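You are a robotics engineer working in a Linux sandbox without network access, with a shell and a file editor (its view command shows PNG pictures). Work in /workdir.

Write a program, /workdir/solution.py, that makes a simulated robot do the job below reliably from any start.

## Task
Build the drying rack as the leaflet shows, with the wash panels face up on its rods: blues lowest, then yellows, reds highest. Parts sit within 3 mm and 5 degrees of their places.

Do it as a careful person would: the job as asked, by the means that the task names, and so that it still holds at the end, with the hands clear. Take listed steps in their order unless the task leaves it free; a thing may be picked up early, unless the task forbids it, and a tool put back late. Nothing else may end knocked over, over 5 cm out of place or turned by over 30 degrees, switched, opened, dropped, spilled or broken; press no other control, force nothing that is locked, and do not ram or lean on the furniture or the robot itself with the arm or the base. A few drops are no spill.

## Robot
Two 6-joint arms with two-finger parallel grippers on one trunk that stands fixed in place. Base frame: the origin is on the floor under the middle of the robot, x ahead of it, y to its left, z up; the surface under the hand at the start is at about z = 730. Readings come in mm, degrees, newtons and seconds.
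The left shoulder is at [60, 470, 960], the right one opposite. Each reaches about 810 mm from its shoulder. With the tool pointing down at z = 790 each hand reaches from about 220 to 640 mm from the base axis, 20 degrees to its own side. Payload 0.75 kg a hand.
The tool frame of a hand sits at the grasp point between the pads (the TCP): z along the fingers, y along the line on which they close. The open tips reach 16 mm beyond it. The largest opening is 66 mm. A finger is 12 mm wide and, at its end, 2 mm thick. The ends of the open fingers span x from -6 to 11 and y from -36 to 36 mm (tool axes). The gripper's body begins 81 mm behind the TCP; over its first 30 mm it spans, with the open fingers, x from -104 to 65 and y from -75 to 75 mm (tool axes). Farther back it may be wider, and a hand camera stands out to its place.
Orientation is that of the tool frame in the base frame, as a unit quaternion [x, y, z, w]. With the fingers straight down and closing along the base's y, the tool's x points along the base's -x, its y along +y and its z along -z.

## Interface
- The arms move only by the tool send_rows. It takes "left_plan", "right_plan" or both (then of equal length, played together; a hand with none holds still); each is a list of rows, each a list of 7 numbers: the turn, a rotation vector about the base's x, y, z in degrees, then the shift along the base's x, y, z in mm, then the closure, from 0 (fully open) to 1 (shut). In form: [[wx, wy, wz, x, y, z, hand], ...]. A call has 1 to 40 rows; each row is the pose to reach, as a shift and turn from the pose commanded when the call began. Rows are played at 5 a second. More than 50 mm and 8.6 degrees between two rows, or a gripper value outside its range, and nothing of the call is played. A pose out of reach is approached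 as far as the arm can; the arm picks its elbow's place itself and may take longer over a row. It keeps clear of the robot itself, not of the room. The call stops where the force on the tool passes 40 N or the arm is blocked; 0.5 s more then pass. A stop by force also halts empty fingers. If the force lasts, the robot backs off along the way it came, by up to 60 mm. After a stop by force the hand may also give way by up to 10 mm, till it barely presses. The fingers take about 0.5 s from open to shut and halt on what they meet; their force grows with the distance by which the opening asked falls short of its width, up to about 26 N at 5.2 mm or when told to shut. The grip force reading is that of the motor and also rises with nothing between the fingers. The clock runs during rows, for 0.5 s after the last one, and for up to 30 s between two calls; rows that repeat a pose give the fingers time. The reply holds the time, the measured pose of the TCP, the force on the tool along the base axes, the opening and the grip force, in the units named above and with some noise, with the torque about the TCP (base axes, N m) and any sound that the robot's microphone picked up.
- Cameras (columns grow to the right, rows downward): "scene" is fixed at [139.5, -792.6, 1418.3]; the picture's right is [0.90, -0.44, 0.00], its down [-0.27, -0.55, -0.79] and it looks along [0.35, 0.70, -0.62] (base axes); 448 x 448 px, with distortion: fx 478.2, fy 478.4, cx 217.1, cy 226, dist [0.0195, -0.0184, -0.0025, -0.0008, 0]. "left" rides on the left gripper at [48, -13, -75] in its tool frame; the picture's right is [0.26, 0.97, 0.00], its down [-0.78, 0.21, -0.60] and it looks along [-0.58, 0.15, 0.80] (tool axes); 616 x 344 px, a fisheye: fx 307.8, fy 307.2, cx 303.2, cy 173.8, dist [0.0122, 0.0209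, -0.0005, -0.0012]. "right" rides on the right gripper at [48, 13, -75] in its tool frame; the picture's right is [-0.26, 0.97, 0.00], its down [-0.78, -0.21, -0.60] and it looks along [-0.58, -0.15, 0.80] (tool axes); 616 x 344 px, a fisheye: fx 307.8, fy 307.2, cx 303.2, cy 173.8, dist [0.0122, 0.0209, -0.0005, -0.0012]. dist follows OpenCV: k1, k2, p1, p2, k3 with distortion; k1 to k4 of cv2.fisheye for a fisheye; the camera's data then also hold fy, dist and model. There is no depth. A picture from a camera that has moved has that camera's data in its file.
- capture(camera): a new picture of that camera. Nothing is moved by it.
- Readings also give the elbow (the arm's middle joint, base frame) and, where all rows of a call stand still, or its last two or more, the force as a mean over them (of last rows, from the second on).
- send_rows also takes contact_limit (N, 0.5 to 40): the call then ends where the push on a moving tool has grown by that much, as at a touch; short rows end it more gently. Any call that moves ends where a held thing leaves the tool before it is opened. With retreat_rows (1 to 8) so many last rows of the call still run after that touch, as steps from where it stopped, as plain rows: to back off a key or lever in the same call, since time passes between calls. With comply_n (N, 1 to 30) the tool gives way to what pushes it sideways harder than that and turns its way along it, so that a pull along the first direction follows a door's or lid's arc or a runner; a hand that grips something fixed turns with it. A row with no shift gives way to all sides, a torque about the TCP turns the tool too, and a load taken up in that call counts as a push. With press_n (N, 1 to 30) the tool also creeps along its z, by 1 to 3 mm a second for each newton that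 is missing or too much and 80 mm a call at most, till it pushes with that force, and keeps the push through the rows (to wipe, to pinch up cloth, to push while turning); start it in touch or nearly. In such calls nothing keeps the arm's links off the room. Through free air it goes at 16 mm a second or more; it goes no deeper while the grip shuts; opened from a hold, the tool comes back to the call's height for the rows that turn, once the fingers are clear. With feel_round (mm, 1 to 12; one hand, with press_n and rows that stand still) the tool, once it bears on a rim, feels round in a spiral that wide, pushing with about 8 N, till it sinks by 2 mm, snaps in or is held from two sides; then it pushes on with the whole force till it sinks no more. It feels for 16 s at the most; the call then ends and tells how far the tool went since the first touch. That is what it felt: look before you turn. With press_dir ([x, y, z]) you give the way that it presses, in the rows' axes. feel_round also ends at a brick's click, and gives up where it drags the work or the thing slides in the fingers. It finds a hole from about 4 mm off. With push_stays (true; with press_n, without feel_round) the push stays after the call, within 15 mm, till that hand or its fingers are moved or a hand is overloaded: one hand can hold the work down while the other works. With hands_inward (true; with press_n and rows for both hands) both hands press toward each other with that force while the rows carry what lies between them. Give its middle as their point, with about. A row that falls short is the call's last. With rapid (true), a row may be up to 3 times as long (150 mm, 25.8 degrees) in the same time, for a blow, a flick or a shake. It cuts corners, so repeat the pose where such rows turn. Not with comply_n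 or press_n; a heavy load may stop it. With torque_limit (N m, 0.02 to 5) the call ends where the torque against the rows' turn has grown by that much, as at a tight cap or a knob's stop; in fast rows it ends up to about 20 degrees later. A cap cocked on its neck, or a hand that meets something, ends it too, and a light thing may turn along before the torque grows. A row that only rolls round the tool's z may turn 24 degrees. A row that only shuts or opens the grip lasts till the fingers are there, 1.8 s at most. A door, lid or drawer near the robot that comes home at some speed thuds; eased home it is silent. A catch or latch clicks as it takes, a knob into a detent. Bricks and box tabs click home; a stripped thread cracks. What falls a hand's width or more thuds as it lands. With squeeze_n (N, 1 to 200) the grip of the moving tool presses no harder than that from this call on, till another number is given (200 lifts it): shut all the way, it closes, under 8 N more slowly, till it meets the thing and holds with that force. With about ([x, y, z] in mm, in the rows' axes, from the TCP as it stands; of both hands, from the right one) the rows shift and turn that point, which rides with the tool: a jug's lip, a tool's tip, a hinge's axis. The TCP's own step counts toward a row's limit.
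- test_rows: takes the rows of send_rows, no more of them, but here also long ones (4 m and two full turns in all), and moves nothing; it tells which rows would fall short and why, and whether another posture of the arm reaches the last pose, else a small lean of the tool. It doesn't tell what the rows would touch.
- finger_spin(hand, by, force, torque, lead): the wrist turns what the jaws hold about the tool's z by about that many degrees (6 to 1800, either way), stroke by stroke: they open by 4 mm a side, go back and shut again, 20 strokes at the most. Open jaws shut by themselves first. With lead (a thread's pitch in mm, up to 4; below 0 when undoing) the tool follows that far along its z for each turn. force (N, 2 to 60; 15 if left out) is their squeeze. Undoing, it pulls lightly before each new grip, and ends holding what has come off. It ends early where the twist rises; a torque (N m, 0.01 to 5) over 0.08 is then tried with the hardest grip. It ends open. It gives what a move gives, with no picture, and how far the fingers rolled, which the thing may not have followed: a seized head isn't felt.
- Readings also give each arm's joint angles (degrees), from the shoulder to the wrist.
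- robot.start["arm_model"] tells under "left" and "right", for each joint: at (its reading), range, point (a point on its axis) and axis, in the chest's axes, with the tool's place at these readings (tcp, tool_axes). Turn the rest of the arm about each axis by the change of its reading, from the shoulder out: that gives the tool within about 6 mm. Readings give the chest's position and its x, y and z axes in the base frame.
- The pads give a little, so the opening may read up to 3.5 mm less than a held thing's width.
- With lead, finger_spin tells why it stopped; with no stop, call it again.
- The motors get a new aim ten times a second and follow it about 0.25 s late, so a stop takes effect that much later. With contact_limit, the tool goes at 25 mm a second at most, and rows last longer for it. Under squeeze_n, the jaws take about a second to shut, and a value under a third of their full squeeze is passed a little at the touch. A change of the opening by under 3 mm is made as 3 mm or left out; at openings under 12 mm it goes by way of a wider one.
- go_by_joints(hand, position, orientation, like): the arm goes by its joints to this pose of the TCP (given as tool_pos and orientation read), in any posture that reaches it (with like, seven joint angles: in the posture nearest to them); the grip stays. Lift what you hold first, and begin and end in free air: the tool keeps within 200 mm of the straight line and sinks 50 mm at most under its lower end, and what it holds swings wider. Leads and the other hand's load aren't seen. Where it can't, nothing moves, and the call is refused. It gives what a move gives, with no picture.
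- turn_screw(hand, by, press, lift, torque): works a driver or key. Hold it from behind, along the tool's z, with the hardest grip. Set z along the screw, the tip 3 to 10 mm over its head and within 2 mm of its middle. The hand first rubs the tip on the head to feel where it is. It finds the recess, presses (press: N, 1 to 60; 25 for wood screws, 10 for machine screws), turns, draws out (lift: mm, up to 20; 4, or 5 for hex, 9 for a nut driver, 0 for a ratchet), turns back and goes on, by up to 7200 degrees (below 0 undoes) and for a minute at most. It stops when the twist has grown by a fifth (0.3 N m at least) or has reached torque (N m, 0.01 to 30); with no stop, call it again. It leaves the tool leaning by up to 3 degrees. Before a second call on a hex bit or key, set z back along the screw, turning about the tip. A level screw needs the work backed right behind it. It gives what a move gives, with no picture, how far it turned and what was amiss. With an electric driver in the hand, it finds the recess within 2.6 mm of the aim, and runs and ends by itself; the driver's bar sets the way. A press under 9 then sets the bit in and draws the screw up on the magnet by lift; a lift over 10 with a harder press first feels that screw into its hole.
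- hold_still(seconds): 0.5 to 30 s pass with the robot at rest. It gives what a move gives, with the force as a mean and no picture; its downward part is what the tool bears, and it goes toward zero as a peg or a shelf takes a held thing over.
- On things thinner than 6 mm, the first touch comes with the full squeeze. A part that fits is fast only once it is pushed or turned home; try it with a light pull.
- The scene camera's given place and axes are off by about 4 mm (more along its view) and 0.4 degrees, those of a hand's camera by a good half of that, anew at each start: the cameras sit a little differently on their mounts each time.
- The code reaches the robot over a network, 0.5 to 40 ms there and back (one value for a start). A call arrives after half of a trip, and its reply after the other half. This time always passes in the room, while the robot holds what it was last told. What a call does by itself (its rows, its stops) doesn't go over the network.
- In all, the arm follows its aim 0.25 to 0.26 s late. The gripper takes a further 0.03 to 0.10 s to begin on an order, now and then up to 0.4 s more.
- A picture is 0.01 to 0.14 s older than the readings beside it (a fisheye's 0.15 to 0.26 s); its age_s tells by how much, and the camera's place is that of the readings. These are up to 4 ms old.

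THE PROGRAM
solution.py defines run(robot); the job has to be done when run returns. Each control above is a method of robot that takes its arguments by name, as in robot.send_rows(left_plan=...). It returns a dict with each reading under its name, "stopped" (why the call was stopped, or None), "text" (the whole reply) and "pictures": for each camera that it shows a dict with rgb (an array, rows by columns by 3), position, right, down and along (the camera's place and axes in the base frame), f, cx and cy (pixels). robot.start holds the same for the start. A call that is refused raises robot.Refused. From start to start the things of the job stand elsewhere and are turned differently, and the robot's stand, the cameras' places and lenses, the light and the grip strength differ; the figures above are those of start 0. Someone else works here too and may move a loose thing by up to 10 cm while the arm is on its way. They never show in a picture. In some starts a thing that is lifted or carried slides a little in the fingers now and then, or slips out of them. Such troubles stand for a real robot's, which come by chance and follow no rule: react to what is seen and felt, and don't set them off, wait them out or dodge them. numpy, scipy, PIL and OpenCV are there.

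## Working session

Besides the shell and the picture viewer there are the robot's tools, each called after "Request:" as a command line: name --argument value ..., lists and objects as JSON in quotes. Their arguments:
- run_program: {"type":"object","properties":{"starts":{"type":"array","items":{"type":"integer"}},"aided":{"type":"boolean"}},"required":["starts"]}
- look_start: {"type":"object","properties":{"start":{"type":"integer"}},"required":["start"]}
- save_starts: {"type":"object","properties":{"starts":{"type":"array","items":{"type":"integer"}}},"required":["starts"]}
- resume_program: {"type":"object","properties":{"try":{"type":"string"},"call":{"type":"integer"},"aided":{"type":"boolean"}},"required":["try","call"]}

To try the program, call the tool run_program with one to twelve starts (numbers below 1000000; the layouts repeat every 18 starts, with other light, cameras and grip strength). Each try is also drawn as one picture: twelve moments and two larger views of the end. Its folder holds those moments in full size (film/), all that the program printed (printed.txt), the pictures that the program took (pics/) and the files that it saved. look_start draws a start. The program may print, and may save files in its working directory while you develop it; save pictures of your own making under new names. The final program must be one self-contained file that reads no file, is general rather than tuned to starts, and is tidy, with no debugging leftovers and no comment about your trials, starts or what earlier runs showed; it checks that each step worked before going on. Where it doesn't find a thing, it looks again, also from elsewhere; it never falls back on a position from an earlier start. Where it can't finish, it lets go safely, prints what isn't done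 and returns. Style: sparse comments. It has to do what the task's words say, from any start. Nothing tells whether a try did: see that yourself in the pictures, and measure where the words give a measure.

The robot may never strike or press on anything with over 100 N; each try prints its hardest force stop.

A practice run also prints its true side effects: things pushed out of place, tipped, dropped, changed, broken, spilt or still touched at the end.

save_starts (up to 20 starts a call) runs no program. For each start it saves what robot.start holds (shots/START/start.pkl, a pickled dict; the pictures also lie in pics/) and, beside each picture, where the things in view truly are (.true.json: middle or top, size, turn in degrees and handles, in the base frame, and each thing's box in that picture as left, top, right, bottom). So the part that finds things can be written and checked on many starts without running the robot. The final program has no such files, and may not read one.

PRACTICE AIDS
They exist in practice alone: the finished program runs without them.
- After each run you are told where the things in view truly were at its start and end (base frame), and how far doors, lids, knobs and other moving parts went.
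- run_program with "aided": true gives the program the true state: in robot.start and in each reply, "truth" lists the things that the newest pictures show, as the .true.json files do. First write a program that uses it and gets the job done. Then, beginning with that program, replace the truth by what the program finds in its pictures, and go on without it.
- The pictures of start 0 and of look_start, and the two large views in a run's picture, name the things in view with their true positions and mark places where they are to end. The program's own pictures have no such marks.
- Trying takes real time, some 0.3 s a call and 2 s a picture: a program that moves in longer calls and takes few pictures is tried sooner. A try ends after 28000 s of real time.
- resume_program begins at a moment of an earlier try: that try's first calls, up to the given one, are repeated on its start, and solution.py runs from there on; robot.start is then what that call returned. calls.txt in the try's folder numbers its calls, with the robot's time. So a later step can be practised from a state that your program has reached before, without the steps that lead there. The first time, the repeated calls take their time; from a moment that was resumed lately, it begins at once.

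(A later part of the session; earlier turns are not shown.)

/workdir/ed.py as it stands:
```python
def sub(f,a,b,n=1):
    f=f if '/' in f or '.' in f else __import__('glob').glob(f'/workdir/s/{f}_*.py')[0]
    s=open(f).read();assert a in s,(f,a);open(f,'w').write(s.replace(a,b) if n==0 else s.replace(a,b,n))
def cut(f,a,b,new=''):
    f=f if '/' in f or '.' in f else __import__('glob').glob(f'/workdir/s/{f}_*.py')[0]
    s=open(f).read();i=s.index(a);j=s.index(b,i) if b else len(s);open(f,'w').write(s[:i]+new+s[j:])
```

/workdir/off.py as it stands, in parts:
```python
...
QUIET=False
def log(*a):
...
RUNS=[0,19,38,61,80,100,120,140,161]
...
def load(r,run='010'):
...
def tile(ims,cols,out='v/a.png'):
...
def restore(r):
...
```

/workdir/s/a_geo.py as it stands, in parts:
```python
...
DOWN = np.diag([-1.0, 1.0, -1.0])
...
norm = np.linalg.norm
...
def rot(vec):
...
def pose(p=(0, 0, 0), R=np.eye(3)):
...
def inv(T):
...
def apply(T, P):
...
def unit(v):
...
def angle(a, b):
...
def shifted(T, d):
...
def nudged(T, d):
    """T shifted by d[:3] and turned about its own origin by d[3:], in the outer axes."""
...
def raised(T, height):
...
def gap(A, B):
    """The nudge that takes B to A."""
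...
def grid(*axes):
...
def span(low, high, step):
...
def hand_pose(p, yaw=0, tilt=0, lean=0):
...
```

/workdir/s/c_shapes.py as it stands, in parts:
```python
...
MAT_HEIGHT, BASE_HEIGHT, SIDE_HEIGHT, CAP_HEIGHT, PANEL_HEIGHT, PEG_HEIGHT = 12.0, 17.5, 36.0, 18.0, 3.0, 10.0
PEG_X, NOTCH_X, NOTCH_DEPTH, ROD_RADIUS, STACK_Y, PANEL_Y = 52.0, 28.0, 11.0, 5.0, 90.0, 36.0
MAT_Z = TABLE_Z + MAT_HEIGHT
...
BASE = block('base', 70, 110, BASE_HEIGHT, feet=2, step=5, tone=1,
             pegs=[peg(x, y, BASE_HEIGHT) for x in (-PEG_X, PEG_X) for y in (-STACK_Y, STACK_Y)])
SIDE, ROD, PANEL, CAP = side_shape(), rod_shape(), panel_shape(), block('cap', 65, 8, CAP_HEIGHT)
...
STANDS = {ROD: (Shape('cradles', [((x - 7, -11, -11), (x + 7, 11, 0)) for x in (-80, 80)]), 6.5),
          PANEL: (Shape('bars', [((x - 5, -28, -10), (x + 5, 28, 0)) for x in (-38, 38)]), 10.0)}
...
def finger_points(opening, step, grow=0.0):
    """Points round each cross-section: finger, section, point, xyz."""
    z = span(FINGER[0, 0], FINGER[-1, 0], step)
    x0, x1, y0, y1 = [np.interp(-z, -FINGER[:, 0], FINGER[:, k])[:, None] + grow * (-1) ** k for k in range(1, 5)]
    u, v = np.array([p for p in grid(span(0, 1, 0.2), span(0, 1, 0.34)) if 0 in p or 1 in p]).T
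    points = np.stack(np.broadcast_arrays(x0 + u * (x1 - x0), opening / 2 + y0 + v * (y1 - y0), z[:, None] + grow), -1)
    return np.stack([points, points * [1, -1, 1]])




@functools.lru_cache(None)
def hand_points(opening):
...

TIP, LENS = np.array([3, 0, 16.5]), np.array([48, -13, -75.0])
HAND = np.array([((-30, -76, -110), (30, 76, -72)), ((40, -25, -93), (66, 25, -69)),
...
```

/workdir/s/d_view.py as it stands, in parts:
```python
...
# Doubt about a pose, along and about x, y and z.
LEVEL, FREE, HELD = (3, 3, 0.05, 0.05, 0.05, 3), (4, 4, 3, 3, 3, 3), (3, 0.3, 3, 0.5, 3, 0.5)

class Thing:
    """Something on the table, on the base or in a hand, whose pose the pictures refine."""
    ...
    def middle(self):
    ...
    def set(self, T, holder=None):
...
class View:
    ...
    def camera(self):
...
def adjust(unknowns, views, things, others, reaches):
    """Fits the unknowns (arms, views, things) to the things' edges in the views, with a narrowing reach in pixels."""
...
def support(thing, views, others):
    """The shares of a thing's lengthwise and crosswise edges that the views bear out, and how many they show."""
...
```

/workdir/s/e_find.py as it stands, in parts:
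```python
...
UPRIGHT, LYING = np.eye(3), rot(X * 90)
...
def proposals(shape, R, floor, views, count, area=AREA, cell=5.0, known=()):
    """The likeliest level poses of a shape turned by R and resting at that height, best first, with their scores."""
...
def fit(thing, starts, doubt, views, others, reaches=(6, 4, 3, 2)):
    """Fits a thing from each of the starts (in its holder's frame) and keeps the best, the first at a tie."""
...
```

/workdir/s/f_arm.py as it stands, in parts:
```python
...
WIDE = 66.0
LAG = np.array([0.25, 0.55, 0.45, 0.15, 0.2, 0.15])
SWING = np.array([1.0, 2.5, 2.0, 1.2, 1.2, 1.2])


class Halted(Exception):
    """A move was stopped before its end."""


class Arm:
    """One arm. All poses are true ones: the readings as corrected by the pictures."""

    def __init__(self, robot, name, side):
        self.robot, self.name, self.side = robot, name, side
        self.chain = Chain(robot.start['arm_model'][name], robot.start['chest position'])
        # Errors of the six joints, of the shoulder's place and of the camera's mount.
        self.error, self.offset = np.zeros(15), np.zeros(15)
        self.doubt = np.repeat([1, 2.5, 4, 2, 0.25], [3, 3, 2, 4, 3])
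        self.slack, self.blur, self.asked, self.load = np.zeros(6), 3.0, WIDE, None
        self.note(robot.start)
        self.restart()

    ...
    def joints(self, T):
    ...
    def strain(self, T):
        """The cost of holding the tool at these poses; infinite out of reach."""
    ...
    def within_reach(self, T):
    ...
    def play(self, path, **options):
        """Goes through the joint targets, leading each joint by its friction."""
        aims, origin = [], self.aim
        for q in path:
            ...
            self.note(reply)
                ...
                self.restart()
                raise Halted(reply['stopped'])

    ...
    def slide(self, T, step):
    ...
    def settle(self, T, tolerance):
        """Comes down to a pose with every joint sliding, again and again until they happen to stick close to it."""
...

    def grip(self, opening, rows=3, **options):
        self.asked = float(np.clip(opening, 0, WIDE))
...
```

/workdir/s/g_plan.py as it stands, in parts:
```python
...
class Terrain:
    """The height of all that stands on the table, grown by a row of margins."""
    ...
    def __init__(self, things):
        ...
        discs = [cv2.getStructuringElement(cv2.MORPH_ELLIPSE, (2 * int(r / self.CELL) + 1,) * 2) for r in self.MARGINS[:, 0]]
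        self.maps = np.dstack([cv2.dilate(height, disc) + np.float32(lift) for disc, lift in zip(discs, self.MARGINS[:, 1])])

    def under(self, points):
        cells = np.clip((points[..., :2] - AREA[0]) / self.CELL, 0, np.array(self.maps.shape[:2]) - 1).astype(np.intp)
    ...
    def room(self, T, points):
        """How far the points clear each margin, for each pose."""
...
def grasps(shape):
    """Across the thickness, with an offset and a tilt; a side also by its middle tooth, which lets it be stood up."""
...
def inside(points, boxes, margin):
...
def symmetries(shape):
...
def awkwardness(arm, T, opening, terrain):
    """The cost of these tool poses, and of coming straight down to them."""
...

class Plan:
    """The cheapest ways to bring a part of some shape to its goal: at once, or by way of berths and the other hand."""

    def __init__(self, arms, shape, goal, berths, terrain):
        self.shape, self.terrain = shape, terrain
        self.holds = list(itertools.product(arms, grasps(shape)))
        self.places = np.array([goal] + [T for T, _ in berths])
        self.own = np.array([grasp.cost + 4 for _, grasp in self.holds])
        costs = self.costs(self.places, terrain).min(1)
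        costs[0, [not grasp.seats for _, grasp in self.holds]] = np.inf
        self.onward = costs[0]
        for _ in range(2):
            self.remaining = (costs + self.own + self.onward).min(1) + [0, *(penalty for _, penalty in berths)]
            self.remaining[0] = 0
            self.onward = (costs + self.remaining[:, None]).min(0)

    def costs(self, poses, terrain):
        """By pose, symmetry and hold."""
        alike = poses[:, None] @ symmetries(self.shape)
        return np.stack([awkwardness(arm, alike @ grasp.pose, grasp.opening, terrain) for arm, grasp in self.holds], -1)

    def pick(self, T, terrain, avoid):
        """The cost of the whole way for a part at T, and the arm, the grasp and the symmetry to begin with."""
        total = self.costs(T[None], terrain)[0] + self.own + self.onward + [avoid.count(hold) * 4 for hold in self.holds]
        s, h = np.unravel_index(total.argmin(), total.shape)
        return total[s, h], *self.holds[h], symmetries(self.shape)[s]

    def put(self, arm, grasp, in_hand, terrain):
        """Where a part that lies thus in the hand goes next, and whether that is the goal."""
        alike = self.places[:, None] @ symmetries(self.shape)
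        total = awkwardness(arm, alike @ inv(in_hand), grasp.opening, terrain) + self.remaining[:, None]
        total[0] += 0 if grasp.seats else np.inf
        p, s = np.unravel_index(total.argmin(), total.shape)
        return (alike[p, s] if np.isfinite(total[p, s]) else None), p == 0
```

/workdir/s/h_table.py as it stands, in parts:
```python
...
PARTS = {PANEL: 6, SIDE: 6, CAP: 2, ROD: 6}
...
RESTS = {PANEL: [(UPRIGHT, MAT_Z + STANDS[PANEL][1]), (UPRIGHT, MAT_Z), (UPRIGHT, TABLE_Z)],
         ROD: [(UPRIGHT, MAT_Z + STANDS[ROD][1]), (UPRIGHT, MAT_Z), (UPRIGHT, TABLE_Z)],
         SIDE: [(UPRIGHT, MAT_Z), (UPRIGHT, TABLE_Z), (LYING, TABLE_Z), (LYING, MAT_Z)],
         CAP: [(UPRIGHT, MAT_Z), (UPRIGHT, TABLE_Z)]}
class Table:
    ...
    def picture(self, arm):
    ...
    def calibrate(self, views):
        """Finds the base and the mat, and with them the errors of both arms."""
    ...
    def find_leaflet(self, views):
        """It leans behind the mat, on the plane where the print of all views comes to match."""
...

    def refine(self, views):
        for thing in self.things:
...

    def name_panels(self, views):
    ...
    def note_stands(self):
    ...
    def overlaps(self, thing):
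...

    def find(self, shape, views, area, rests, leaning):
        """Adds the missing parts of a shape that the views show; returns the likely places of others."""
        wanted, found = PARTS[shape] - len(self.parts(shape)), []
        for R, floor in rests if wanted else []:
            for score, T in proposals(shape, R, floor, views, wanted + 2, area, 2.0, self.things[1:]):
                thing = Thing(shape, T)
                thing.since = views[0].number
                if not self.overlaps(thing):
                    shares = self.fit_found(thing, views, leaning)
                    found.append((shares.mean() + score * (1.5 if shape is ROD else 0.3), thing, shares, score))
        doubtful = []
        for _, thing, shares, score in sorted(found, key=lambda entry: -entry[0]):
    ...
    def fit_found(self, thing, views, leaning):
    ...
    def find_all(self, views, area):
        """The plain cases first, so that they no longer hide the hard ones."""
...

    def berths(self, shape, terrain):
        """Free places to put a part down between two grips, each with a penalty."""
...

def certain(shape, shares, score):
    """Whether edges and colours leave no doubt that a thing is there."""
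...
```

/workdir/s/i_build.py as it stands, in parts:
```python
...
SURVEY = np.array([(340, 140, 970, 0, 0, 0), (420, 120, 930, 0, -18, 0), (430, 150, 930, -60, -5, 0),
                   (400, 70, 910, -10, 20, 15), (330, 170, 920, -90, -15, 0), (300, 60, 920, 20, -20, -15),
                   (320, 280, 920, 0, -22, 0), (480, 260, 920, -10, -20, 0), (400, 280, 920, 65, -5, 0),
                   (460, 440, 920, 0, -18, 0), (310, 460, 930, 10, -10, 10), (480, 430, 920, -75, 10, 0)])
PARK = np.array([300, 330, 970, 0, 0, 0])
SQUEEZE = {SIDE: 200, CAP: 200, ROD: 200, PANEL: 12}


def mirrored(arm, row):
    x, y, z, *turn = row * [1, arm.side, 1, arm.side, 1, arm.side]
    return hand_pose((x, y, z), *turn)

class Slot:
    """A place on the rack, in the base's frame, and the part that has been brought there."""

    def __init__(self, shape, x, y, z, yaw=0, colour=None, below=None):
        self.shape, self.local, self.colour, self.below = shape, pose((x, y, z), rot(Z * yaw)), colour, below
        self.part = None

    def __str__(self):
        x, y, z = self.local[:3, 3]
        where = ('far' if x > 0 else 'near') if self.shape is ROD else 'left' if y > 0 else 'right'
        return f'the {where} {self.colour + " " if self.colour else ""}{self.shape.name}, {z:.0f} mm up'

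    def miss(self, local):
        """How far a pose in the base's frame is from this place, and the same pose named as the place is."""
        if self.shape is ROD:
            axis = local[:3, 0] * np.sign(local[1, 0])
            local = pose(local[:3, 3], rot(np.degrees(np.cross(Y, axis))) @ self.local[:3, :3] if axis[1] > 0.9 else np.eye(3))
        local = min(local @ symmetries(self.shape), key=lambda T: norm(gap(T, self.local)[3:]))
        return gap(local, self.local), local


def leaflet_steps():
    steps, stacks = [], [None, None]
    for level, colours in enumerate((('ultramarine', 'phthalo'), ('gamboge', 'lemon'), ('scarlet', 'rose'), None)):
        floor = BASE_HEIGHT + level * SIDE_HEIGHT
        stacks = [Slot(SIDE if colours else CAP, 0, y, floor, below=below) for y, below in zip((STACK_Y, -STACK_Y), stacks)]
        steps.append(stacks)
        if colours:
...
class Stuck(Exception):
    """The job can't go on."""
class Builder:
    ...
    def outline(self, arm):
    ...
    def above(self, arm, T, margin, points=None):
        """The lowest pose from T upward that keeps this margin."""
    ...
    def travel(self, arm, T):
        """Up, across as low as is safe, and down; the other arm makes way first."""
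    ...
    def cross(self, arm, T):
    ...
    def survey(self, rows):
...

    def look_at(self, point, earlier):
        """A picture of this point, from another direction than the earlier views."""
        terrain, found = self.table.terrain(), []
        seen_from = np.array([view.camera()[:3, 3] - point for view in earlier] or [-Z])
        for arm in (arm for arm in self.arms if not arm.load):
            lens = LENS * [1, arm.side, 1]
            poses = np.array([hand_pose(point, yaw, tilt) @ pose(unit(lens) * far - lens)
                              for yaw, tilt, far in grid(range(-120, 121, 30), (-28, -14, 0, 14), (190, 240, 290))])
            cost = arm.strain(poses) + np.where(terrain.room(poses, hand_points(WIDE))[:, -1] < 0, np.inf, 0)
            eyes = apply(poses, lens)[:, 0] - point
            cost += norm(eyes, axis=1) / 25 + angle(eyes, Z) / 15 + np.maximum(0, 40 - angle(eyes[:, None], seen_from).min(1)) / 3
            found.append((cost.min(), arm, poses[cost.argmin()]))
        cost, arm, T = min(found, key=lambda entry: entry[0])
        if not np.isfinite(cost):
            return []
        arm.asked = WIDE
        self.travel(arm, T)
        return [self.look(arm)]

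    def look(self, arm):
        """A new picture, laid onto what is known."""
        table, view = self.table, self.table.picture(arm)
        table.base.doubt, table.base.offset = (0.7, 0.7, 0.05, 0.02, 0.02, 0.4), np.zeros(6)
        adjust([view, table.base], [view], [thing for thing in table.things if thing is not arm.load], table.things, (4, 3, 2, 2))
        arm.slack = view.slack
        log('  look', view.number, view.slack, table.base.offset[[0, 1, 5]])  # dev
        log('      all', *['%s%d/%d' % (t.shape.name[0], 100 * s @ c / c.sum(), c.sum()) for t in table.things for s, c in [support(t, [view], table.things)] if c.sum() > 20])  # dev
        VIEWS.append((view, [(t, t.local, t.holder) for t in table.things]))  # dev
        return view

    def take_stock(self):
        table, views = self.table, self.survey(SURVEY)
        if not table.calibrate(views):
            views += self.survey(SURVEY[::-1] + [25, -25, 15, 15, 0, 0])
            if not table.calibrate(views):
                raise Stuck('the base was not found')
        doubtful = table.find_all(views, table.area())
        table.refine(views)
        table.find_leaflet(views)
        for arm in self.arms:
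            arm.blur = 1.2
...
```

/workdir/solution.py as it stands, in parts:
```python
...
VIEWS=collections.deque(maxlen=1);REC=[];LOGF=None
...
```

```bash
cd /workdir && export OMP_NUM_THREADS=1 && python - <<'EOF'
from ed import *
sub('c',"TIP, LENS = np.array([3, 0, 16.5]), np.array([48, -13, -75.0])","TIP, LENS, SIGHT = np.array([(3, 0, 16.5), (48, -13, -75), (-0.58, 0, 0.81)])")
sub('c','''    return np.stack([points, points * [1, -1, 1]])



''','''    return np.stack([points, points * [1, -1, 1]])

''')
sub('f','''    def grip(self, opening''','''    def press(self, force):
        """Sinks until the tool bears with this force."""
        start = self.T
        self.play([self.goal] * 14, press_n=force, press_dir=[0, 0, -1])
        sunk = start[2, 3] - self.T[2, 3]
        self.goal = self.joints(raised(self.meant, -sunk))
        self.aim = raised(self.aim, -sunk - PRESS_LEAD)

    def grip(self, opening''')
sub('f','''SWING = np.array([1.0, 2.5, 2.0, 1.2, 1.2, 1.2])
''','''SWING = np.array([1.0, 2.5, 2.0, 1.2, 1.2, 1.2])
PRESS_LEAD = 8.0
''')
sub('g','''for disc, lift in zip(discs, self.MARGINS[:, 1])])
''','''for disc, lift in zip(discs, self.MARGINS[:, 1])])
        self.maps[..., -1] = np.maximum(self.maps[..., -1], MAT_Z + SIDE_HEIGHT + PEG_HEIGHT + 6)
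''')
cut('g','class Plan:',None,'''class Plan:
    """The cheapest ways to bring a part to its goal: at once, or by way of berths and the other hand.

    With no goal, any berth will do.
    """

    def __init__(self, arms, shape, goal, berths, terrain):
        self.shape, self.terrain = shape, terrain
        self.holds = list(itertools.product(arms, grasps(shape)))
        self.places, penalties = map(np.array, zip(*([] if goal is None else [(goal, 0)]) + berths))
        self.is_goal = (np.arange(len(penalties)) == 0) & (goal is not None)
        self.own = np.array([grasp.cost + 4 for _, grasp in self.holds])
        costs = self.costs(self.places, terrain).min(1)
        costs[np.ix_(self.is_goal, [not grasp.seats for _, grasp in self.holds])] = np.inf
        self.remaining = np.where(self.is_goal | (goal is None), penalties, np.inf)
        for _ in range(3):
            self.onward = (costs + self.remaining[:, None]).min(0)
            self.remaining = np.minimum(self.remaining, (costs + self.own + self.onward).min(1) + penalties)

    def costs(self, poses, terrain):
        """By pose, symmetry and hold."""
        alike = poses[:, None] @ symmetries(self.shape)
        return np.stack([awkwardness(arm, alike @ grasp.pose, grasp.opening, terrain) for arm, grasp in self.holds], -1)

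    def pick(self, T, terrain, avoid):
        """The cost of the whole way for a part at T, and the arm, the grasp and the symmetry to begin with."""
        total = self.costs(T[None], terrain)[0] + self.own + self.onward + [avoid.count(hold) * 4 for hold in self.holds]
        s, h = np.unravel_index(total.argmin(), total.shape)
        return total[s, h], *self.holds[h], symmetries(self.shape)[s]

    def put(self, arm):
        """The remaining cost for the part in this hand, where it goes next, and whether that is the goal."""
        alike = self.places[:, None] @ symmetries(self.shape)
        total = awkwardness(arm, alike @ inv(arm.load.local), arm.grasp.opening, self.terrain) + self.remaining[:, None]
        total[self.is_goal] += 0 if arm.grasp.seats else np.inf
        p, s = np.unravel_index(total.argmin(), total.shape)
        return total[p, s], alike[p, s], self.is_goal[p]


''')
sub('f',"self.slack, self.blur, self.asked, self.load = np.zeros(6), 3.0, WIDE, None","self.slack, self.blur, self.asked = np.zeros(6), 3.0, WIDE\n        self.load = self.grasp = None")
# table
sub('h','''    def refine(self, views):''','''    def align(self, view):
        """Lays a new view onto the known things, and follows the base, which slides easily."""
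        self.base.doubt, self.base.offset = (2, 2, 0.05, 0.02, 0.02, 1), np.zeros(6)
        adjust([view, self.base], [view], [thing for thing in self.things if thing.holder not in self.arms],
               self.things, (7, 5, 4, 3, 2, 2))
        view.arm.slack = view.slack

    def find_base(self, views):
        rack = [self.base] + [thing for thing in self.things if thing.holder is self.base]
        before = self.base.local
        for T in [before] + [T for _, T in proposals(BASE, UPRIGHT, MAT_Z, views, 4, self.area())]:
            self.base.local, self.base.doubt, self.base.offset = T, (10, 10, 0.05, 0.02, 0.02, 5), np.zeros(6)
            adjust([self.base], views, rack, self.things, (16, 11, 8, 5, 4, 3, 2, 2))
            if borne_out(self.base, views, self.things):
                return True
        self.base.local = before
        return False

    def on_rack(self, part):
        return inside(apply(inv(self.base.T) @ part.T, part.shape.skin), BASE.body + [[0, 0, 0], [0, 0, 300]], 3).any()

    def rests(self, shape, area):
        """How a part may lie there after a fall: on any face, on anything broad enough."""
        heights = self.terrain().under(grid(*(span(*ends, 3) for ends in area.T)))[:, 0]
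        floors, counts = np.unique(np.round(heights[heights < MAT_Z + 150] / 3) * 3, return_counts=True)
        turns = (UPRIGHT, LYING) if shape is SIDE else (UPRIGHT,)
        return RESTS[shape] + [(R, floor) for floor in floors[(counts > 50) & (floors > MAT_Z + 3)] for R in turns]

    def refine(self, views):''')
cut('h','    def find(self, shape','        doubtful = []','''    def find(self, shape, views, area, rests, leaning):
        """Adds the missing parts of a shape that the views show; returns the likely places of others."""
        wanted, found = PARTS[shape] - len(self.parts(shape)), []
        for R, floor in rests if wanted else []:
            for score, T in proposals(shape, R, floor, views, wanted + 2, area, 2.0, self.things[1:]):
                thing = Thing(shape, T)
                thing.since = views[0].number
                if not self.overlaps(thing):
                    shares = self.fit_found(thing, views, leaning)
                    found.append((shares.mean() + score * (1.5 if shape is ROD else 0.3), thing, shares, score))
''')
cut('h','    def berths','def certain','''    def berths(self, shape, terrain, on_base):
        """Free places to put a part down between two grips, each with a penalty."""
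        spots = grid(span(-140, 140, 14), span(-400, 400, 16), range(0, 180, 15) if shape is not PANEL else range(-60, 61, 15))
        poses = np.tile(np.eye(4), (len(spots), 1, 1))
        poses[:, :3, :3], poses[:, :2, 3] = rot(spots[:, 2:] * Z), spots[:, :2]
        poses = raised(self.mat.T @ poses, MAT_HEIGHT + ROD_RADIUS * (shape is ROD))
        poses = poses[np.argsort(np.abs(poses[:, 1, 3]) + np.random.default_rng(0).uniform(0, 330, len(poses)))]
        sole = grid(span(shape.low[0], shape.high[0], 10), span(shape.low[1], shape.high[1], 10), [0])
        ground = terrain.under(apply(poses, sole))
        floor = ground[..., 0].max(1)
        free = (ground[..., 0].min(1) > floor - 1) & (ground[..., 3].max(1) < floor + Terrain.MARGINS[3, 1] + 1)
        free &= (np.abs(floor - MAT_Z) < 1) | (np.abs(floor - MAT_Z - BASE_HEIGHT) < 1) & (shape is SIDE and on_base)
        poses = raised(poses[free], (floor[free] - MAT_Z)[:, None])[:300]
        vacant = [T for kind, T in self.stands if kind is shape and terrain.under(apply(T, sole))[:, 0].max() < T[2, 3] + 2]
        return [(T, 3 if shape in STANDS else 0) for T in poses] + [(T, 0) for T in vacant]


def borne_out(thing, views, others):
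    """Whether the views show a thing where it is thought to be; None if they show too little of it."""
    shares, counts = support(thing, views, others)
    return None if counts.sum() < 25 else bool(shares[counts > 12].min() > 0.4 and shares @ counts > 0.52 * counts.sum())


''')
cut('i','class Slot:','def leaflet_steps','''class Slot:
    """A place on the rack, in the base's frame."""

    def __init__(self, shape, x, y, z, yaw=0, colour=None, below=None):
        self.shape, self.local, self.colour, self.below = shape, pose((x, y, z), rot(Z * yaw)), colour, below

    def __str__(self):
        x, y, z = self.local[:3, 3]
        where = ('far' if x > 0 else 'near') if self.shape is ROD else 'left' if y > 0 else 'right'
        return f'the {where} {self.colour + " " if self.colour else ""}{self.shape.name}, {z:.0f} mm up'

    def takes(self, part):
        return part.shape is self.shape and part.colour == self.colour

    def miss(self, local):
        """How far a pose in the base's frame is from this place."""
        if self.shape is ROD:
            axis = local[:3, 0] * np.sign(local[1, 0])
            return np.r_[local[:3, 3] - self.local[:3, 3], angle(Y, axis) * unit(np.cross(Y, axis))]
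        return min((gap(T, self.local) for T in local @ symmetries(self.shape)), key=lambda d: norm(d[3:]))

    def fits(self, local):
        miss = self.miss(local)
        return norm(miss[:2]) < 2.2 and abs(miss[2]) < 2 and norm(miss[3:5]) < 2 and abs(miss[5]) < 3.2


''')
cut('i','    def look_at',None,'''    def look_at(self, point, earlier):
        """A picture of this point, from another direction than the earlier views."""
        terrain, found = self.table.terrain(), []
        seen_from = np.array([view.camera()[:3, 3] - point for view in earlier] or [-Z])
        for arm in [arm for arm in self.arms if arm.load] or self.arms:
            lens = LENS * [1, arm.side, 1]
            poses = np.array([hand_pose(point, yaw, tilt) @ pose(unit(lens) * far - lens)
                              for yaw, tilt, far in grid(range(-120, 121, 30), (-28, -14, 0, 14), (190, 240, 290))])
            cost = arm.strain(poses) + np.where(terrain.room(poses, self.outline(arm))[:, -1] < 0, np.inf, 0)
            eyes = apply(poses, lens)[:, 0] - point
            cost += norm(eyes, axis=1) / 25 + angle(eyes, Z) / 15 + np.maximum(0, 40 - angle(eyes[:, None], seen_from).min(1)) / 3
            cost += norm(poses[:, :3, 3] - arm.T[:3, 3], axis=1) / 200
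            found.append((cost.min(), arm, poses[cost.argmin()]))
        cost, arm, T = min(found, key=lambda entry: entry[0])
        if not np.isfinite(cost):
            return []
        self.travel(arm, T)
        return [self.look(arm)]

    def look(self, arm):
        view = self.table.picture(arm)
        self.table.align(view)
        log('  look', view.number, arm.name, view.slack, self.table.base.offset[[0, 1, 5]], *['%s%d/%d' % (t.shape.name[0], 100 * s @ c / c.sum(), c.sum()) for t in self.table.things for s, c in [support(t, [view], self.table.things)] if c.sum() > 20])  # dev
        VIEWS.append((view, [(t, t.local, t.holder) for t in self.table.things]))  # dev
        return view

    def take_stock(self):
        table, views = self.table, self.survey(SURVEY)
        if not table.calibrate(views):
            views += self.survey(SURVEY[::-1] + [25, -25, 15, 15, 0, 0])
            if not table.calibrate(views):
                raise Stuck('the base was not found')
        doubtful = table.find_all(views, table.area())
        table.refine(views)
        table.find_leaflet(views)
        for arm in self.arms:
            arm.blur = 1.2
        for _ in range(2):
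            for point in doubtful:
                views += self.look_at(point, views[-2:])
            doubtful = table.find_all(views, table.area())
        table.name_panels(views)
        table.note_stands()

    def search(self, shape, point, views=()):
        """Looks for a missing part at this point, then around it, then everywhere."""
        table, views = self.table, list(views)
        log('search', shape.name, point)  # dev
        count, places = len(table.parts(shape)), [point, point]
        for turn, radius in enumerate((150, 230, 230, 1000)):
            area = np.clip(point[:2] + [[-radius], [radius]], *table.area())
            views += [view for place in places for view in self.look_at(place, views)] if turn < 3 else self.survey(SURVEY)
            places = table.find(shape, views, area, table.rests(shape, area), True)[:2] if views else []
            if len(table.parts(shape)) > count:
                table.name_panels(views)
                return
            places += [point * [1, 1, 0] + Z * MAT_Z + rot(Z * (a + 45 * turn)) @ X * 90 for a in (0, 120, 240)]

    def lose(self, part, views=()):
        self.table.things.remove(part)
        self.search(part.shape, part.middle, views)

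    def seen(self, part, views, doubt):
        """Refits a part, if the views bear it out."""
        start = part.local
        shares = fit(part, [start], doubt, views, self.table.things, (6, 4, 3, 2))
        verdict = borne_out(part, views, self.table.things)
        log('  seen', part.shape.name, verdict, 100 * shares, support(part, views, self.table.things)[1], gap(part.local, start))  # dev
        if not verdict:
            part.local = start
        return verdict

    def check_base(self, views):
        """Finds the base again if it has been moved; says whether it was in its place."""
        table, fresh = self.table, []
        if borne_out(table.base, views, table.things) is not False:
            return True
        log('base amiss')  # dev
        for turn in range(5):
            fresh += self.look_at(table.base.middle + rot(Z * 90 * turn) @ X * 70 * (turn > 0), fresh)
            if turn and table.find_base(fresh):
                return False
        raise Stuck('the base was lost')

    def inspect(self, parts, point):
        """Checks where these parts are, from a second and third side if one of them seems out of place."""
        views = []
        for turn in range(3):
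            views += self.look_at(point, views)
            if not self.check_base(views):
                views = self.look_at(parts[0].middle, [])
            verdicts = {part: self.seen(part, views, RESTING) for part in parts}
            parts = [part for part in parts if not verdicts[part] or self.table.on_rack(part) and not self.slot_of(part)]
            if not parts:
                return
            point = parts[0].middle
        for part in parts:
            if verdicts[part] is False:
                self.lose(part, views)

    def measure_load(self, arm, view):
        """Refits the held part, which may have slid or swung between the pads."""
        part, pads, things = arm.load, pose(TIP - Z * 5), self.table.things
        start = part.local
        shares = fit(part, [start], HELD, [view], things, (6, 4, 3, 2))
        if not sharp(part, view, things):
            starts = [pads @ pose((x, 0, z), rot(Y * pitch)) @ inv(pads) @ start
                      for x, z, pitch in grid((0, -4, 4), (0, -4, 4), (0, -4, 4, -9, 9, -16, 16))]
            shares = fit(part, starts, HELD, [view], things, (7, 5, 4, 3, 2))
            if borne_out(part, [view], things) is not True:
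                part.local = start
        log('  in hand', 100 * shares, support(part, [view], self.table.things)[1], gap(part.local, start))  # dev

    # ------------------------------------------------------------ handling

    def pick(self, arm, part, grasp):
        self.travel(arm, self.above(arm, raised(part.T @ grasp.pose @ pose(Z * -25), 40), -1))
        before, view = part.T, self.look(arm)
        if not self.seen(part, [view], (2, 2, 0.3, 0.3, 0.3, 1.5)):
            self.inspect([part], part.middle)
            if part not in self.table.things or norm(gap(part.T, before)) > 6:
                return False
        T = part.T @ grasp.pose
        arm.asked = grasp.opening
        top = apply(part.T, part.shape.body.reshape(-1, 3))[:, 2].max()
        hover = raised(T, max(self.above(arm, T, 3, hand_points(grasp.opening))[2, 3] - T[2, 3], top + 3 - apply(T, TIP)[0, 2]))
        self.travel(arm, raised(hover, 15))
        for attempt in range(3):
            arm.settle(hover, 1.3 if grasp.seats else 0.7)
            arm.slide(T, 6)
            miss = gap(T, arm.T)
            log('  down', miss)  # dev
            if norm(miss[:3]) < (2.6 if grasp.seats else 1.6):
                arm.grip(0, 5, squeeze_n=SQUEEZE[part.shape])
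                log('  gripped', arm.opening, gap(T, arm.T))  # dev
                if -4.5 < arm.opening - grasp.width < 2:
                    break
                self.release(arm, grasp.opening)
                return False
            arm.slide(hover, 8)
        else:
            self.release(arm, grasp.opening)
            return False
        # The pads centre the part and square it to the hand.
        contact = pose(apply(grasp.pose, TIP)[0])
        nominal = inv(grasp.pose) @ contact
        shift = gap(inv(arm.T) @ part.T @ contact, nominal) * [1, 0, 1, 0, 1, 0]
        part.holder, part.local, arm.load, arm.grasp = arm, nudged(nominal, shift) @ inv(contact), part, grasp
        arm.slide(arm.within_reach(raised(arm.T, 30)), 8)
        return True

    def release(self, arm, opening):
        part, arm.load = arm.load, None
        if part:
            part.set(part.T)
            part.since = self.table.pictures + 1
        arm.grip(opening, 4)
        arm.slide(arm.within_reach(raised(arm.meant, 28)), 8)
        self.cross(arm, self.above(arm, arm.meant, -1, hand_points(WIDE)))
        arm.asked = WIDE

    def destination(self, arm, slot):
        for berths in (False, True) if slot else (True,):
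            cost, T, final = self.plan(arm.load.shape, slot, berths).put(arm)
            if cost < 9:
                break
        if not np.isfinite(cost):
            raise Stuck('no place for the part in the hand')
        return T, final

    def put(self, arm, slot):
        """Brings the held part to the slot, or to a berth on the way; with no slot, off the rack."""
        part, shape = arm.load, arm.load.shape
        self.measure_load(arm, self.look(arm))
        for aside in DITHER + [None]:
            slot = slot if aside else None
            T, final = self.destination(arm, slot)
            self.travel(arm, self.above(arm, T @ inv(part.local) @ pose(SIGHT * -100), -1))
            view = self.look(arm)
            self.measure_load(arm, view)
            self.check_base([view])
            T, final = self.destination(arm, slot)
            tool = T @ inv(part.local)
            hover = shifted(tool, [*aside, ENTRY[shape]] if final else Z * 6)
            self.travel(arm, raised(hover, 15))
            arm.settle(hover, 0.75 if final else 1.5)
            if shape is PANEL:
                arm.slide(raised(tool, -1), 2)
            else:
                arm.press(3)
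            log('  put', final, gap(arm.T, tool))  # dev
            if not final or arm.T[2, 3] - tool[2, 3] < 3:
                break
            arm.slide(raised(tool, ENTRY[shape] + 15), 6)
        self.release(arm, arm.grasp.opening)
        part.set(T, self.table.base if final else None)
        self.inspect([part] + [other for other in self.exposed() if final and other is not part],
                     (part.middle + self.table.base.middle * [1, 1, 0] + Z * part.middle[2]) / 2 if final else part.middle)
        log('  placed', slot.miss(inv(self.table.base.T) @ part.T) if final else part.middle)  # dev

    def recover(self, arm, slot):
        """After a stop: puts down what is still held, or finds what has fallen and checks what it may have hit."""
        part, table = arm.load, self.table
        if part and arm.opening > arm.grasp.width - 5:
            arm.slide(arm.within_reach(raised(arm.T, 30)), 8)
            self.put(arm, slot)
            return
        self.release(arm, max(arm.opening, 30))
        if part:
            floor = np.median(table.terrain(part).under(apply(part.T, part.shape.skin))[:, 0])
            part.set(raised(part.T, floor + 10 - part.middle[2]))
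            self.lose(part)
            near = [other for other in table.things[2:] if norm(other.middle - part.middle) < 110
                    and (other in self.exposed() or not self.slot_of(other))]
            if near:
                self.inspect(near, part.middle)

    # ------------------------------------------------------------ deciding

    def slot_of(self, part):
        local = inv(self.table.base.T) @ part.T
        return next((slot for slot in self.slots if slot.takes(part) and slot.fits(local)), None)

    def filled(self):
        """The parts that sit in their slots, by slot."""
        slots = {self.slot_of(part): part for part in self.table.things[2:] if part.holder not in self.arms}
        return {slot: slots[slot] for slot in self.slots if slot in slots}

    def exposed(self):
        return list(self.filled().values())[-4:]

    def goal(self, slot):
        below = self.filled().get(slot.below)
        return below.T @ pose(Z * SIDE_HEIGHT) if below else self.table.base.T @ slot.local

    def plan(self, shape, slot, with_berths):
        terrain, berths = self.table.terrain(), []
        if with_berths:
            berths = self.table.berths(shape, terrain, on_base=bool(slot))
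            berths += [(self.goal(other), 0) for step in self.steps if slot in step and shape in STANDS
                       for other in step if other is not slot and other not in self.filled()]
        if not berths and not slot:
            raise Stuck('no free place on the mat')
        return Plan(self.arms, shape, self.goal(slot) if slot else None, berths, terrain)

    def next_move(self, step):
        """The slot to work on and the parts that may go there; a stray part on the rack goes first."""
        table, filled = self.table, self.filled()
        for slot, part in filled.items():
            part.set(table.base.T @ nudged(slot.local, slot.miss(inv(table.base.T) @ part.T) * [1, 1, 0, 0, 0, 1]), table.base)
        due = self.slots[:self.slots.index(step[-1]) + 1]
        strays = [part for part in table.things[2:] if table.on_rack(part) and self.slot_of(part) not in due]
        waiting = [slot for slot in step if slot not in filled]
        if strays:
            part = max(strays, key=lambda part: part.middle[2])
            free = [slot for slot in waiting if slot.takes(part) and not any(
                inside(apply(inv(self.goal(slot)) @ other.T, other.shape.skin), slot.shape.body, 2).any()
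                for other in strays if other is not part)]
            return min(free, key=lambda slot: norm(self.goal(slot)[:3, 3] - part.middle), default=None), [part]
        slot = waiting[0]
        taken = [filled.get(other) for other in self.slots[:self.slots.index(slot)]]
        return slot, [part for part in table.things[2:] if slot.takes(part) and part not in taken]

    def choose(self, slot, parts, avoid):
        """The hand, part and grasp that do the move most easily."""
        for berths in (False, True) if slot else (True,):
            plan = self.plan(parts[0].shape, slot, berths)
            picks = [(*plan.pick(part.T, self.table.terrain(part), avoid), part) for part in parts]
            cost, arm, grasp, symmetry, part = min(picks, key=lambda entry: entry[0])
            if cost < 16:
                break
        if not np.isfinite(cost):
            raise Stuck(f'a {parts[0].shape.name} is out of reach')
        part.local = part.local @ symmetry
        log('plan', str(slot), cost, arm.name, 'from', part.middle, 'grasp', gap(grasp.pose, pose(R=DOWN)), grasp.opening)  # dev
        return arm, part, grasp

    def build(self):
        self.take_stock()
        rounds, avoid, stopped = {}, [], None
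        while step := next((step for step in self.steps if any(slot not in self.filled() for slot in step)), None):
            rounds[step[0]] = rounds.get(step[0], 0) + 1
            if rounds[step[0]] > 18:
                raise Stuck('the parts would not sit')
            try:
                if stopped:
                    self.recover(*stopped)
                    stopped = None
                    continue
                slot, parts = self.next_move(step)
                if not parts:
                    self.search(slot.shape, self.table.base.middle)
                    continue
                arm, part, grasp = self.choose(slot, parts, avoid)
                if self.pick(arm, part, grasp):
                    avoid = []
                    self.put(arm, slot)
                else:
                    avoid.append((arm, grasp))
            except Halted as halt:
                stopped = halt.arm, slot

    def finish(self):
        for arm in self.arms:
            if arm.load:
                arm.press(3)
                self.release(arm, WIDE)
        for arm in self.arms:
            self.cross(arm, mirrored(arm, PARK))


def run(robot):
    builder = Builder(robot)
    try:
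        builder.build()
    except (Stuck, Halted) as reason:
        print('Not done:', reason)
    builder.finish()
''')
sub('i','''SQUEEZE = {SIDE: 200, CAP: 200, ROD: 200, PANEL: 12}
''','''SQUEEZE = {SIDE: 200, CAP: 200, ROD: 200, PANEL: 12}
# The height from which a part is let into its slot, and the offsets of repeated attempts.
ENTRY = {SIDE: PEG_HEIGHT + 2.5, CAP: PEG_HEIGHT + 2.5, ROD: NOTCH_DEPTH + 2, PANEL: 4}
DITHER = [(0, 0), (0, 0), (-1, 0), (1, 0), (0, 1), (0, -1)]
''')
sub('d',"LEVEL, FREE, HELD = (3, 3, 0.05, 0.05, 0.05, 3), (4, 4, 3, 3, 3, 3), (3, 0.3, 3, 0.5, 3, 0.5)","LEVEL, RESTING = (3, 3, 0.05, 0.05, 0.05, 3), (2, 2, 0.4, 0.3, 0.3, 1.5)\nFREE, HELD = (4, 4, 3, 3, 3, 3), (3, 0.3, 3, 0.5, 3, 0.5)")
sub('i',"        if not sharp(part, view, things):","        if shares[support(part, [view], things)[1] > 12].min(initial=1) < 0.72:")
sub('f','''    """A move was stopped before its end."""
''','''    """A move was stopped before its end."""

    def __init__(self, arm, reason):
        super().__init__(reason)
        self.arm = arm
''')
sub('f',"raise Halted(reply['stopped'])","raise Halted(self, reply['stopped'])")
EOF
cat > t10.py <<'EOF'
exec(open('off.py').read())
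# planner dry run on the surveyed starts
for r in [int(a) for a in sys.argv[1:]] or RUNS:
    tb,views,truth=restore(r);B=Builder(tb.arms[0].robot);B.arms=tb.arms;B.table=tb;QUIET=True;t0=time.time();out=[]
    try:
        while step:=next((s for s in B.steps if any(x not in B.filled() for x in s)),None):
            slot,parts=B.next_move(step);arm,part,grasp=B.choose(slot,parts,[])
            part.holder,part.local,arm.load,arm.grasp=arm,inv(grasp.pose),part,grasp
            T,final=B.destination(arm,slot);arm.load=None;part.set(T)
            g=gap(grasp.pose,pose(R=DOWN));out.append('%s%s%d/%d%s'%(arm.name[0].upper(),part.shape.name[0],g[0],-g[4],'' if final else '*'))
            if len(out)>60: break
    except Stuck as e: out.append(repr(e))
    print(r,len(out),'%.0fs'%(time.time()-t0),*out)
EOF
python t10.py
```

```text
0 25 37s Ls-14/21 Ls-14/21* Rs1/12 Rr0/12 Rr0/12 Rp-14/21 Rp-13/12 Ls-14/21 Ls1/12* Rs1/12 Lr-25/21 Lr-24/12 Rp3/0* Rp-14/21 Rp-13/12 Ls-12/12 Ls0/40* Rs1/12 Lr31/-21 Lr-24/12 Rp3/0* Rp-16/32 Rp-13/12 Lc-39/12 Rc-39/12
19 27 54s Ls-46/32 Ls0/35* Rs-15/32 Rr-25/21 Rr0/12 Rp-53/42 Rp-16/32 Ls-46/32 Ls-14/21* Rs-14/21 Lr0/21* Rr-25/21 Lr-27/32 Rp-13/12* Rp-53/42 Rp-16/32 Ls-46/32 Ls0/-35* Rs-14/21 Lr0/21* Rr-25/21 Lr-27/32 Rp-13/12* Rp-53/42 Rp-16/32 Lc-24/42 Rc-39/12
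38 26 41s Ls-12/12 Ls-12/12* Rs-15/32 Lr0/12 Lr0/12 Rp-18/42* Lp-16/32 Rp-18/42 Ls-12/12 Ls3/0* Rs-15/32 Lr-24/12 Lr0/12 Rp-18/42* Lp-16/32 Rp-18/42 Ls-12/12 Ls0/40* Rs-1/32 Lr6/-21 Lr0/12 Rp-22/42* Lp-16/32 Rp-53/42 Lc-39/12 Rc-22/32
61 24 27s Ls3/0 Ls-14/21 Lr0/12 Lr3/0 Rp-14/21* Lp-13/12 Rp-14/21 Ls3/0 Ls-14/21 Lr3/0 Lr3/0 Rp0/21* Lp-13/12 Rp-14/21 Ls3/0 Ls0/0* Rs-12/12 Lr0/12 Lr5/-12 Rp-14/21* Lp-14/21 Rp-14/21 Lc-39/12 Rc-39/12
80 24 35s Ls-14/21 Ls-14/21* Rs-14/21 Rr-25/21 Rr0/12 Rp-53/42 Rp-14/21 Ls-14/21 Ls1/12* Rs-14/21 Lr31/-21 Lr-24/12 Rp0/12* Rp-53/42 Rp-16/32 Ls-12/12 Ls0/-35* Rs-14/21 Lr31/-21 Lr-24/12 Rp-57/42 Rp-16/32 Lc-39/12 Rc-39/12
100 25 43s Ls3/0 Ls-12/12 Lr3/0 Lr3/0 Rp-18/42* Lp0/12 Rp-18/42 Ls3/0 Ls-12/12 Lr3/0 Lr3/0 Rp3/0* Rp-18/42* Lp0/12 Rp-18/42 Ls3/0 Ls0/-35* Ls-14/21 Lr3/0 Lr5/-12 Rp-18/42* Lp0/12 Lp-14/21 Lc-39/12 Rc-39/12
120 25 32s Ls-14/21 Ls-14/21* Rs-1/32 Rr-25/21 Rr0/21 Rp-57/42 Rp-14/21 Ls-14/21 Ls-11/0* Rs-14/21 Lr31/-21 Lr-24/12 Rp0/12* Rp-53/42 Rp-16/32 Ls0/21 Ls1/12* Rs-14/21 Lr31/-21 Lr-24/12 Rp-49/21* Lp-53/42 Rp-16/32 Lc-39/12 Rc-39/12
140 26 45s Ls1/12 Ls-12/12* Rs-2/42 Lr0/12 Lr0/12 Rp-51/32* Lp-16/32 Rp-51/32 Ls-12/12 Ls3/0* Rs-15/32 Lr0/12 Lr0/12 Rp-51/32* Lp-16/32 Rp-51/32 Ls-12/12 Ls0/40* Rs-15/32 Lr6/-21 Lr0/12 Rp-53/42* Lp-16/32 Rp-53/42 Lc-39/12 Rc-22/32
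161 24 31s Ls1/12 Ls-12/12* Rs0/21 Lr0/12 Lr0/12 Rp-18/42 Rp-14/21 Ls1/12 Ls3/0* Rs-12/12 Lr-24/12 Lr0/12 Rp3/0* Rp-18/42 Rp-14/21 Ls-12/12 Ls3/0* Rs-12/12 Lr-24/12 Lr0/12 Rp-18/42 Rp-14/21 Lc-20/21 Rc-39/12
```

```bash
cd /workdir && python mk.py dev
```

```text
1482 lines
```

Request:
run_program --starts '[0,7,19]'

```text
start 0: the program ran to its end; ended at 2346 s after 1070 calls; force stops 0; side effects: none; picture: runs/017_start0/film.png
truly, at the start (base frame, mm): notched side middle [525.0, 120.0, 765.0], turned -90.0 degrees; rack rod middle [300.0, 240.0, 754.0], turned -90.0 degrees; ultramarine wash panel middle [364.0, -330.0, 753.0], turned -90.0 degrees; notched side middle [525.0, 168.0, 765.0], turned -90.0 degrees; rack rod middle [340.0, 240.0, 754.0], turned -90.0 degrees; phthalo blue wash panel middle [516.0, -245.0, 753.0], turned -90.0 degrees; notched side middle [525.0, 216.0, 765.0], turned -90.0 degrees; rack rod middle [380.0, 240.0, 754.0], turned -90.0 degrees; gamboge wash panel middle [364.0, -415.0, 753.0], turned -90.0 degrees; notched side middle [525.0, 264.0, 765.0], turned -90.0 degrees; rack rod middle [420.0, 240.0, 754.0], turned -90.0 degrees; lemon yellow wash panel middle [516.0, -330.0, 753.0], turned -90.0 degrees; notched side middle [562.0, 307.0, 765.0], turned 83.0 degrees; rack rod middle [300.0, -45.0, 754.0], turned -90.0 degrees; scarlet wash panel middle [516.0, -415.0, 753.0], turned -90.0 degrees; notched side middle [477.0, 426.0, 738.0], turned 6.0 degrees
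truly, at the end (base frame, mm): notched side middle [525.0, 120.0, 765.0], turned -90.0 degrees; rack rod middle [300.0, 240.0, 754.0], turned -90.0 degrees; ultramarine wash panel middle [506.0, -10.0, 797.0], turned -90.0 degrees; notched side middle [504.0, -135.0, 819.0], turned 90.0 degrees; rack rod middle [340.0, 240.0, 754.0], turned -90.0 degrees; phthalo blue wash panel middle [504.0, -82.0, 797.0], turned -90.0 degrees; notched side middle [506.0, 45.0, 819.0], turned -90.0 degrees; rack rod middle [380.0, 240.0, 754.0], turned -90.0 degrees; gamboge wash panel middle [364.0, -415.0, 753.0], turned -90.0 degrees; notched side middle [505.0, -135.0, 783.0], turned 90.0 degrees; rack rod middle [420.0, 240.0, 754.0], turned -90.0 degrees; lemon yellow wash panel middle [516.0, -330.0, 753.0], turned -90.0 degrees; notched side middle [506.0, 45.0, 783.0], turned 90.0 degrees; rack rod middle [533.0, -42.0, 790.0], turned -90.0 degrees; scarlet wash panel middle [516.0, -415.0, 753.0], turned -90.0 degrees; notched side middle [477.0, 426.0, 738.0], turned 6.0 degrees
Not done: the parts would not sit

start 7: the program ran to its end; ended at 2851 s after 1191 calls; force stops 0; side effects: none; picture: runs/017_start7/film.png
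truly, at the start (base frame, mm): notched side middle [475.0, 220.0, 765.0], turned -90.0 degrees; rack rod middle [250.0, 340.0, 754.0], turned -90.0 degrees; ultramarine wash panel middle [314.0, -230.0, 753.0], turned -90.0 degrees; notched side middle [475.0, 268.0, 765.0], turned -90.0 degrees; rack rod middle [290.0, 340.0, 754.0], turned -90.0 degrees; phthalo blue wash panel middle [466.0, -145.0, 753.0], turned -90.0 degrees; notched side middle [475.0, 316.0, 765.0], turned -90.0 degrees; rack rod middle [330.0, 340.0, 754.0], turned -90.0 degrees; gamboge wash panel middle [314.0, -315.0, 753.0], turned -90.0 degrees; notched side middle [530.0, 368.0, 765.0], turned -97.0 degrees; rack rod middle [370.0, 340.0, 754.0], turned -90.0 degrees; lemon yellow wash panel middle [466.0, -230.0, 753.0], turned -90.0 degrees; notched side middle [475.0, 412.0, 765.0], turned -90.0 degrees; rack rod middle [250.0, 55.0, 754.0], turned -90.0 degrees; scarlet wash panel middle [466.0, -315.0, 753.0], turned -90.0 degrees; notched side middle [475.0, 460.0, 765.0], turned -90.0 degrees
truly, at the end (base frame, mm): notched side middle [475.0, 220.0, 765.0], turned -90.0 degrees; rack rod middle [250.0, 340.0, 754.0], turned -90.0 degrees; ultramarine wash panel middle [453.0, 19.0, 797.0], turned -90.0 degrees; notched side middle [475.0, 268.0, 765.0], turned -90.0 degrees; rack rod middle [290.0, 340.0, 754.0], turned -90.0 degrees; phthalo blue wash panel middle [466.0, -145.0, 753.0], turned -90.0 degrees; notched side middle [475.0, 316.0, 765.0], turned -90.0 degrees; rack rod middle [330.0, 340.0, 754.0], turned -90.0 degrees; gamboge wash panel middle [314.0, -315.0, 753.0], turned -90.0 degrees; notched side middle [455.0, -35.0, 783.0], turned -90.0 degrees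; rack rod middle [370.0, 340.0, 754.0], turned -90.0 degrees; lemon yellow wash panel middle [466.0, -230.0, 753.0], turned -90.0 degrees; notched side middle [475.0, 412.0, 765.0], turned -90.0 degrees; rack rod middle [483.0, 55.0, 790.0], turned -90.0 degrees; scarlet wash panel middle [466.0, -315.0, 753.0], turned -90.0 degrees; notched side middle [455.0, 145.0, 783.0], turned -90.0 degrees
Not done: the parts would not sit

start 19: the program ran to its end; ended at 489 s after 223 calls; force stops 0; side effects: none; picture: runs/017_start19/film.png
truly, at the start (base frame, mm): notched side middle [625.0, 120.0, 765.0], turned -90.0 degrees; rack rod middle [399.0, 240.0, 754.0], turned -90.0 degrees; ultramarine wash panel middle [464.0, -330.0, 753.0], turned -90.0 degrees; notched side middle [625.0, 168.0, 765.0], turned -90.0 degrees; rack rod middle [439.0, 240.0, 754.0], turned -90.0 degrees; phthalo blue wash panel middle [616.0, -245.0, 753.0], turned -90.0 degrees; notched side middle [613.0, 224.0, 765.0], turned 95.0 degrees; rack rod middle [479.0, 240.0, 754.0], turned -90.0 degrees; gamboge wash panel middle [464.0, -415.0, 753.0], turned -90.0 degrees; notched side middle [625.0, 264.0, 765.0], turned -90.0 degrees; rack rod middle [519.0, 240.0, 754.0], turned -90.0 degrees; lemon yellow wash panel middle [616.0, -330.0, 753.0], turned -90.0 degrees; notched side middle [625.0, 312.0, 765.0], turned -90.0 degrees; rack rod middle [400.0, -45.0, 754.0], turned -90.0 degrees; scarlet wash panel middle [616.0, -415.0, 753.0], turned -90.0 degrees; notched side middle [621.0, 429.0, 738.0], turned 21.0 degrees
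truly, at the end (base frame, mm): notched side middle [625.0, 120.0, 765.0], turned -90.0 degrees; rack rod middle [399.0, 240.0, 754.0], turned -90.0 degrees; ultramarine wash panel middle [609.0, -4.0, 797.0], turned -90.0 degrees; notched side middle [625.0, 168.0, 765.0], turned -90.0 degrees; rack rod middle [439.0, 240.0, 754.0], turned -90.0 degrees; phthalo blue wash panel middle [616.0, -245.0, 753.0], turned -90.0 degrees; notched side middle [605.0, -134.0, 783.0], turned 90.0 degrees; rack rod middle [479.0, 240.0, 754.0], turned -90.0 degrees; gamboge wash panel middle [464.0, -415.0, 753.0], turned -90.0 degrees; notched side middle [625.0, 264.0, 765.0], turned -90.0 degrees; rack rod middle [519.0, 240.0, 754.0], turned -90.0 degrees; lemon yellow wash panel middle [616.0, -330.0, 753.0], turned -90.0 degrees; notched side middle [604.0, 46.0, 783.0], turned -90.0 degrees; rack rod middle [576.0, -45.0, 790.0], turned -90.0 degrees; scarlet wash panel middle [616.0, -415.0, 753.0], turned -90.0 degrees; notched side middle [621.0, 429.0, 738.0], turned 21.0 degrees
Not done: no place for the part in the hand
```

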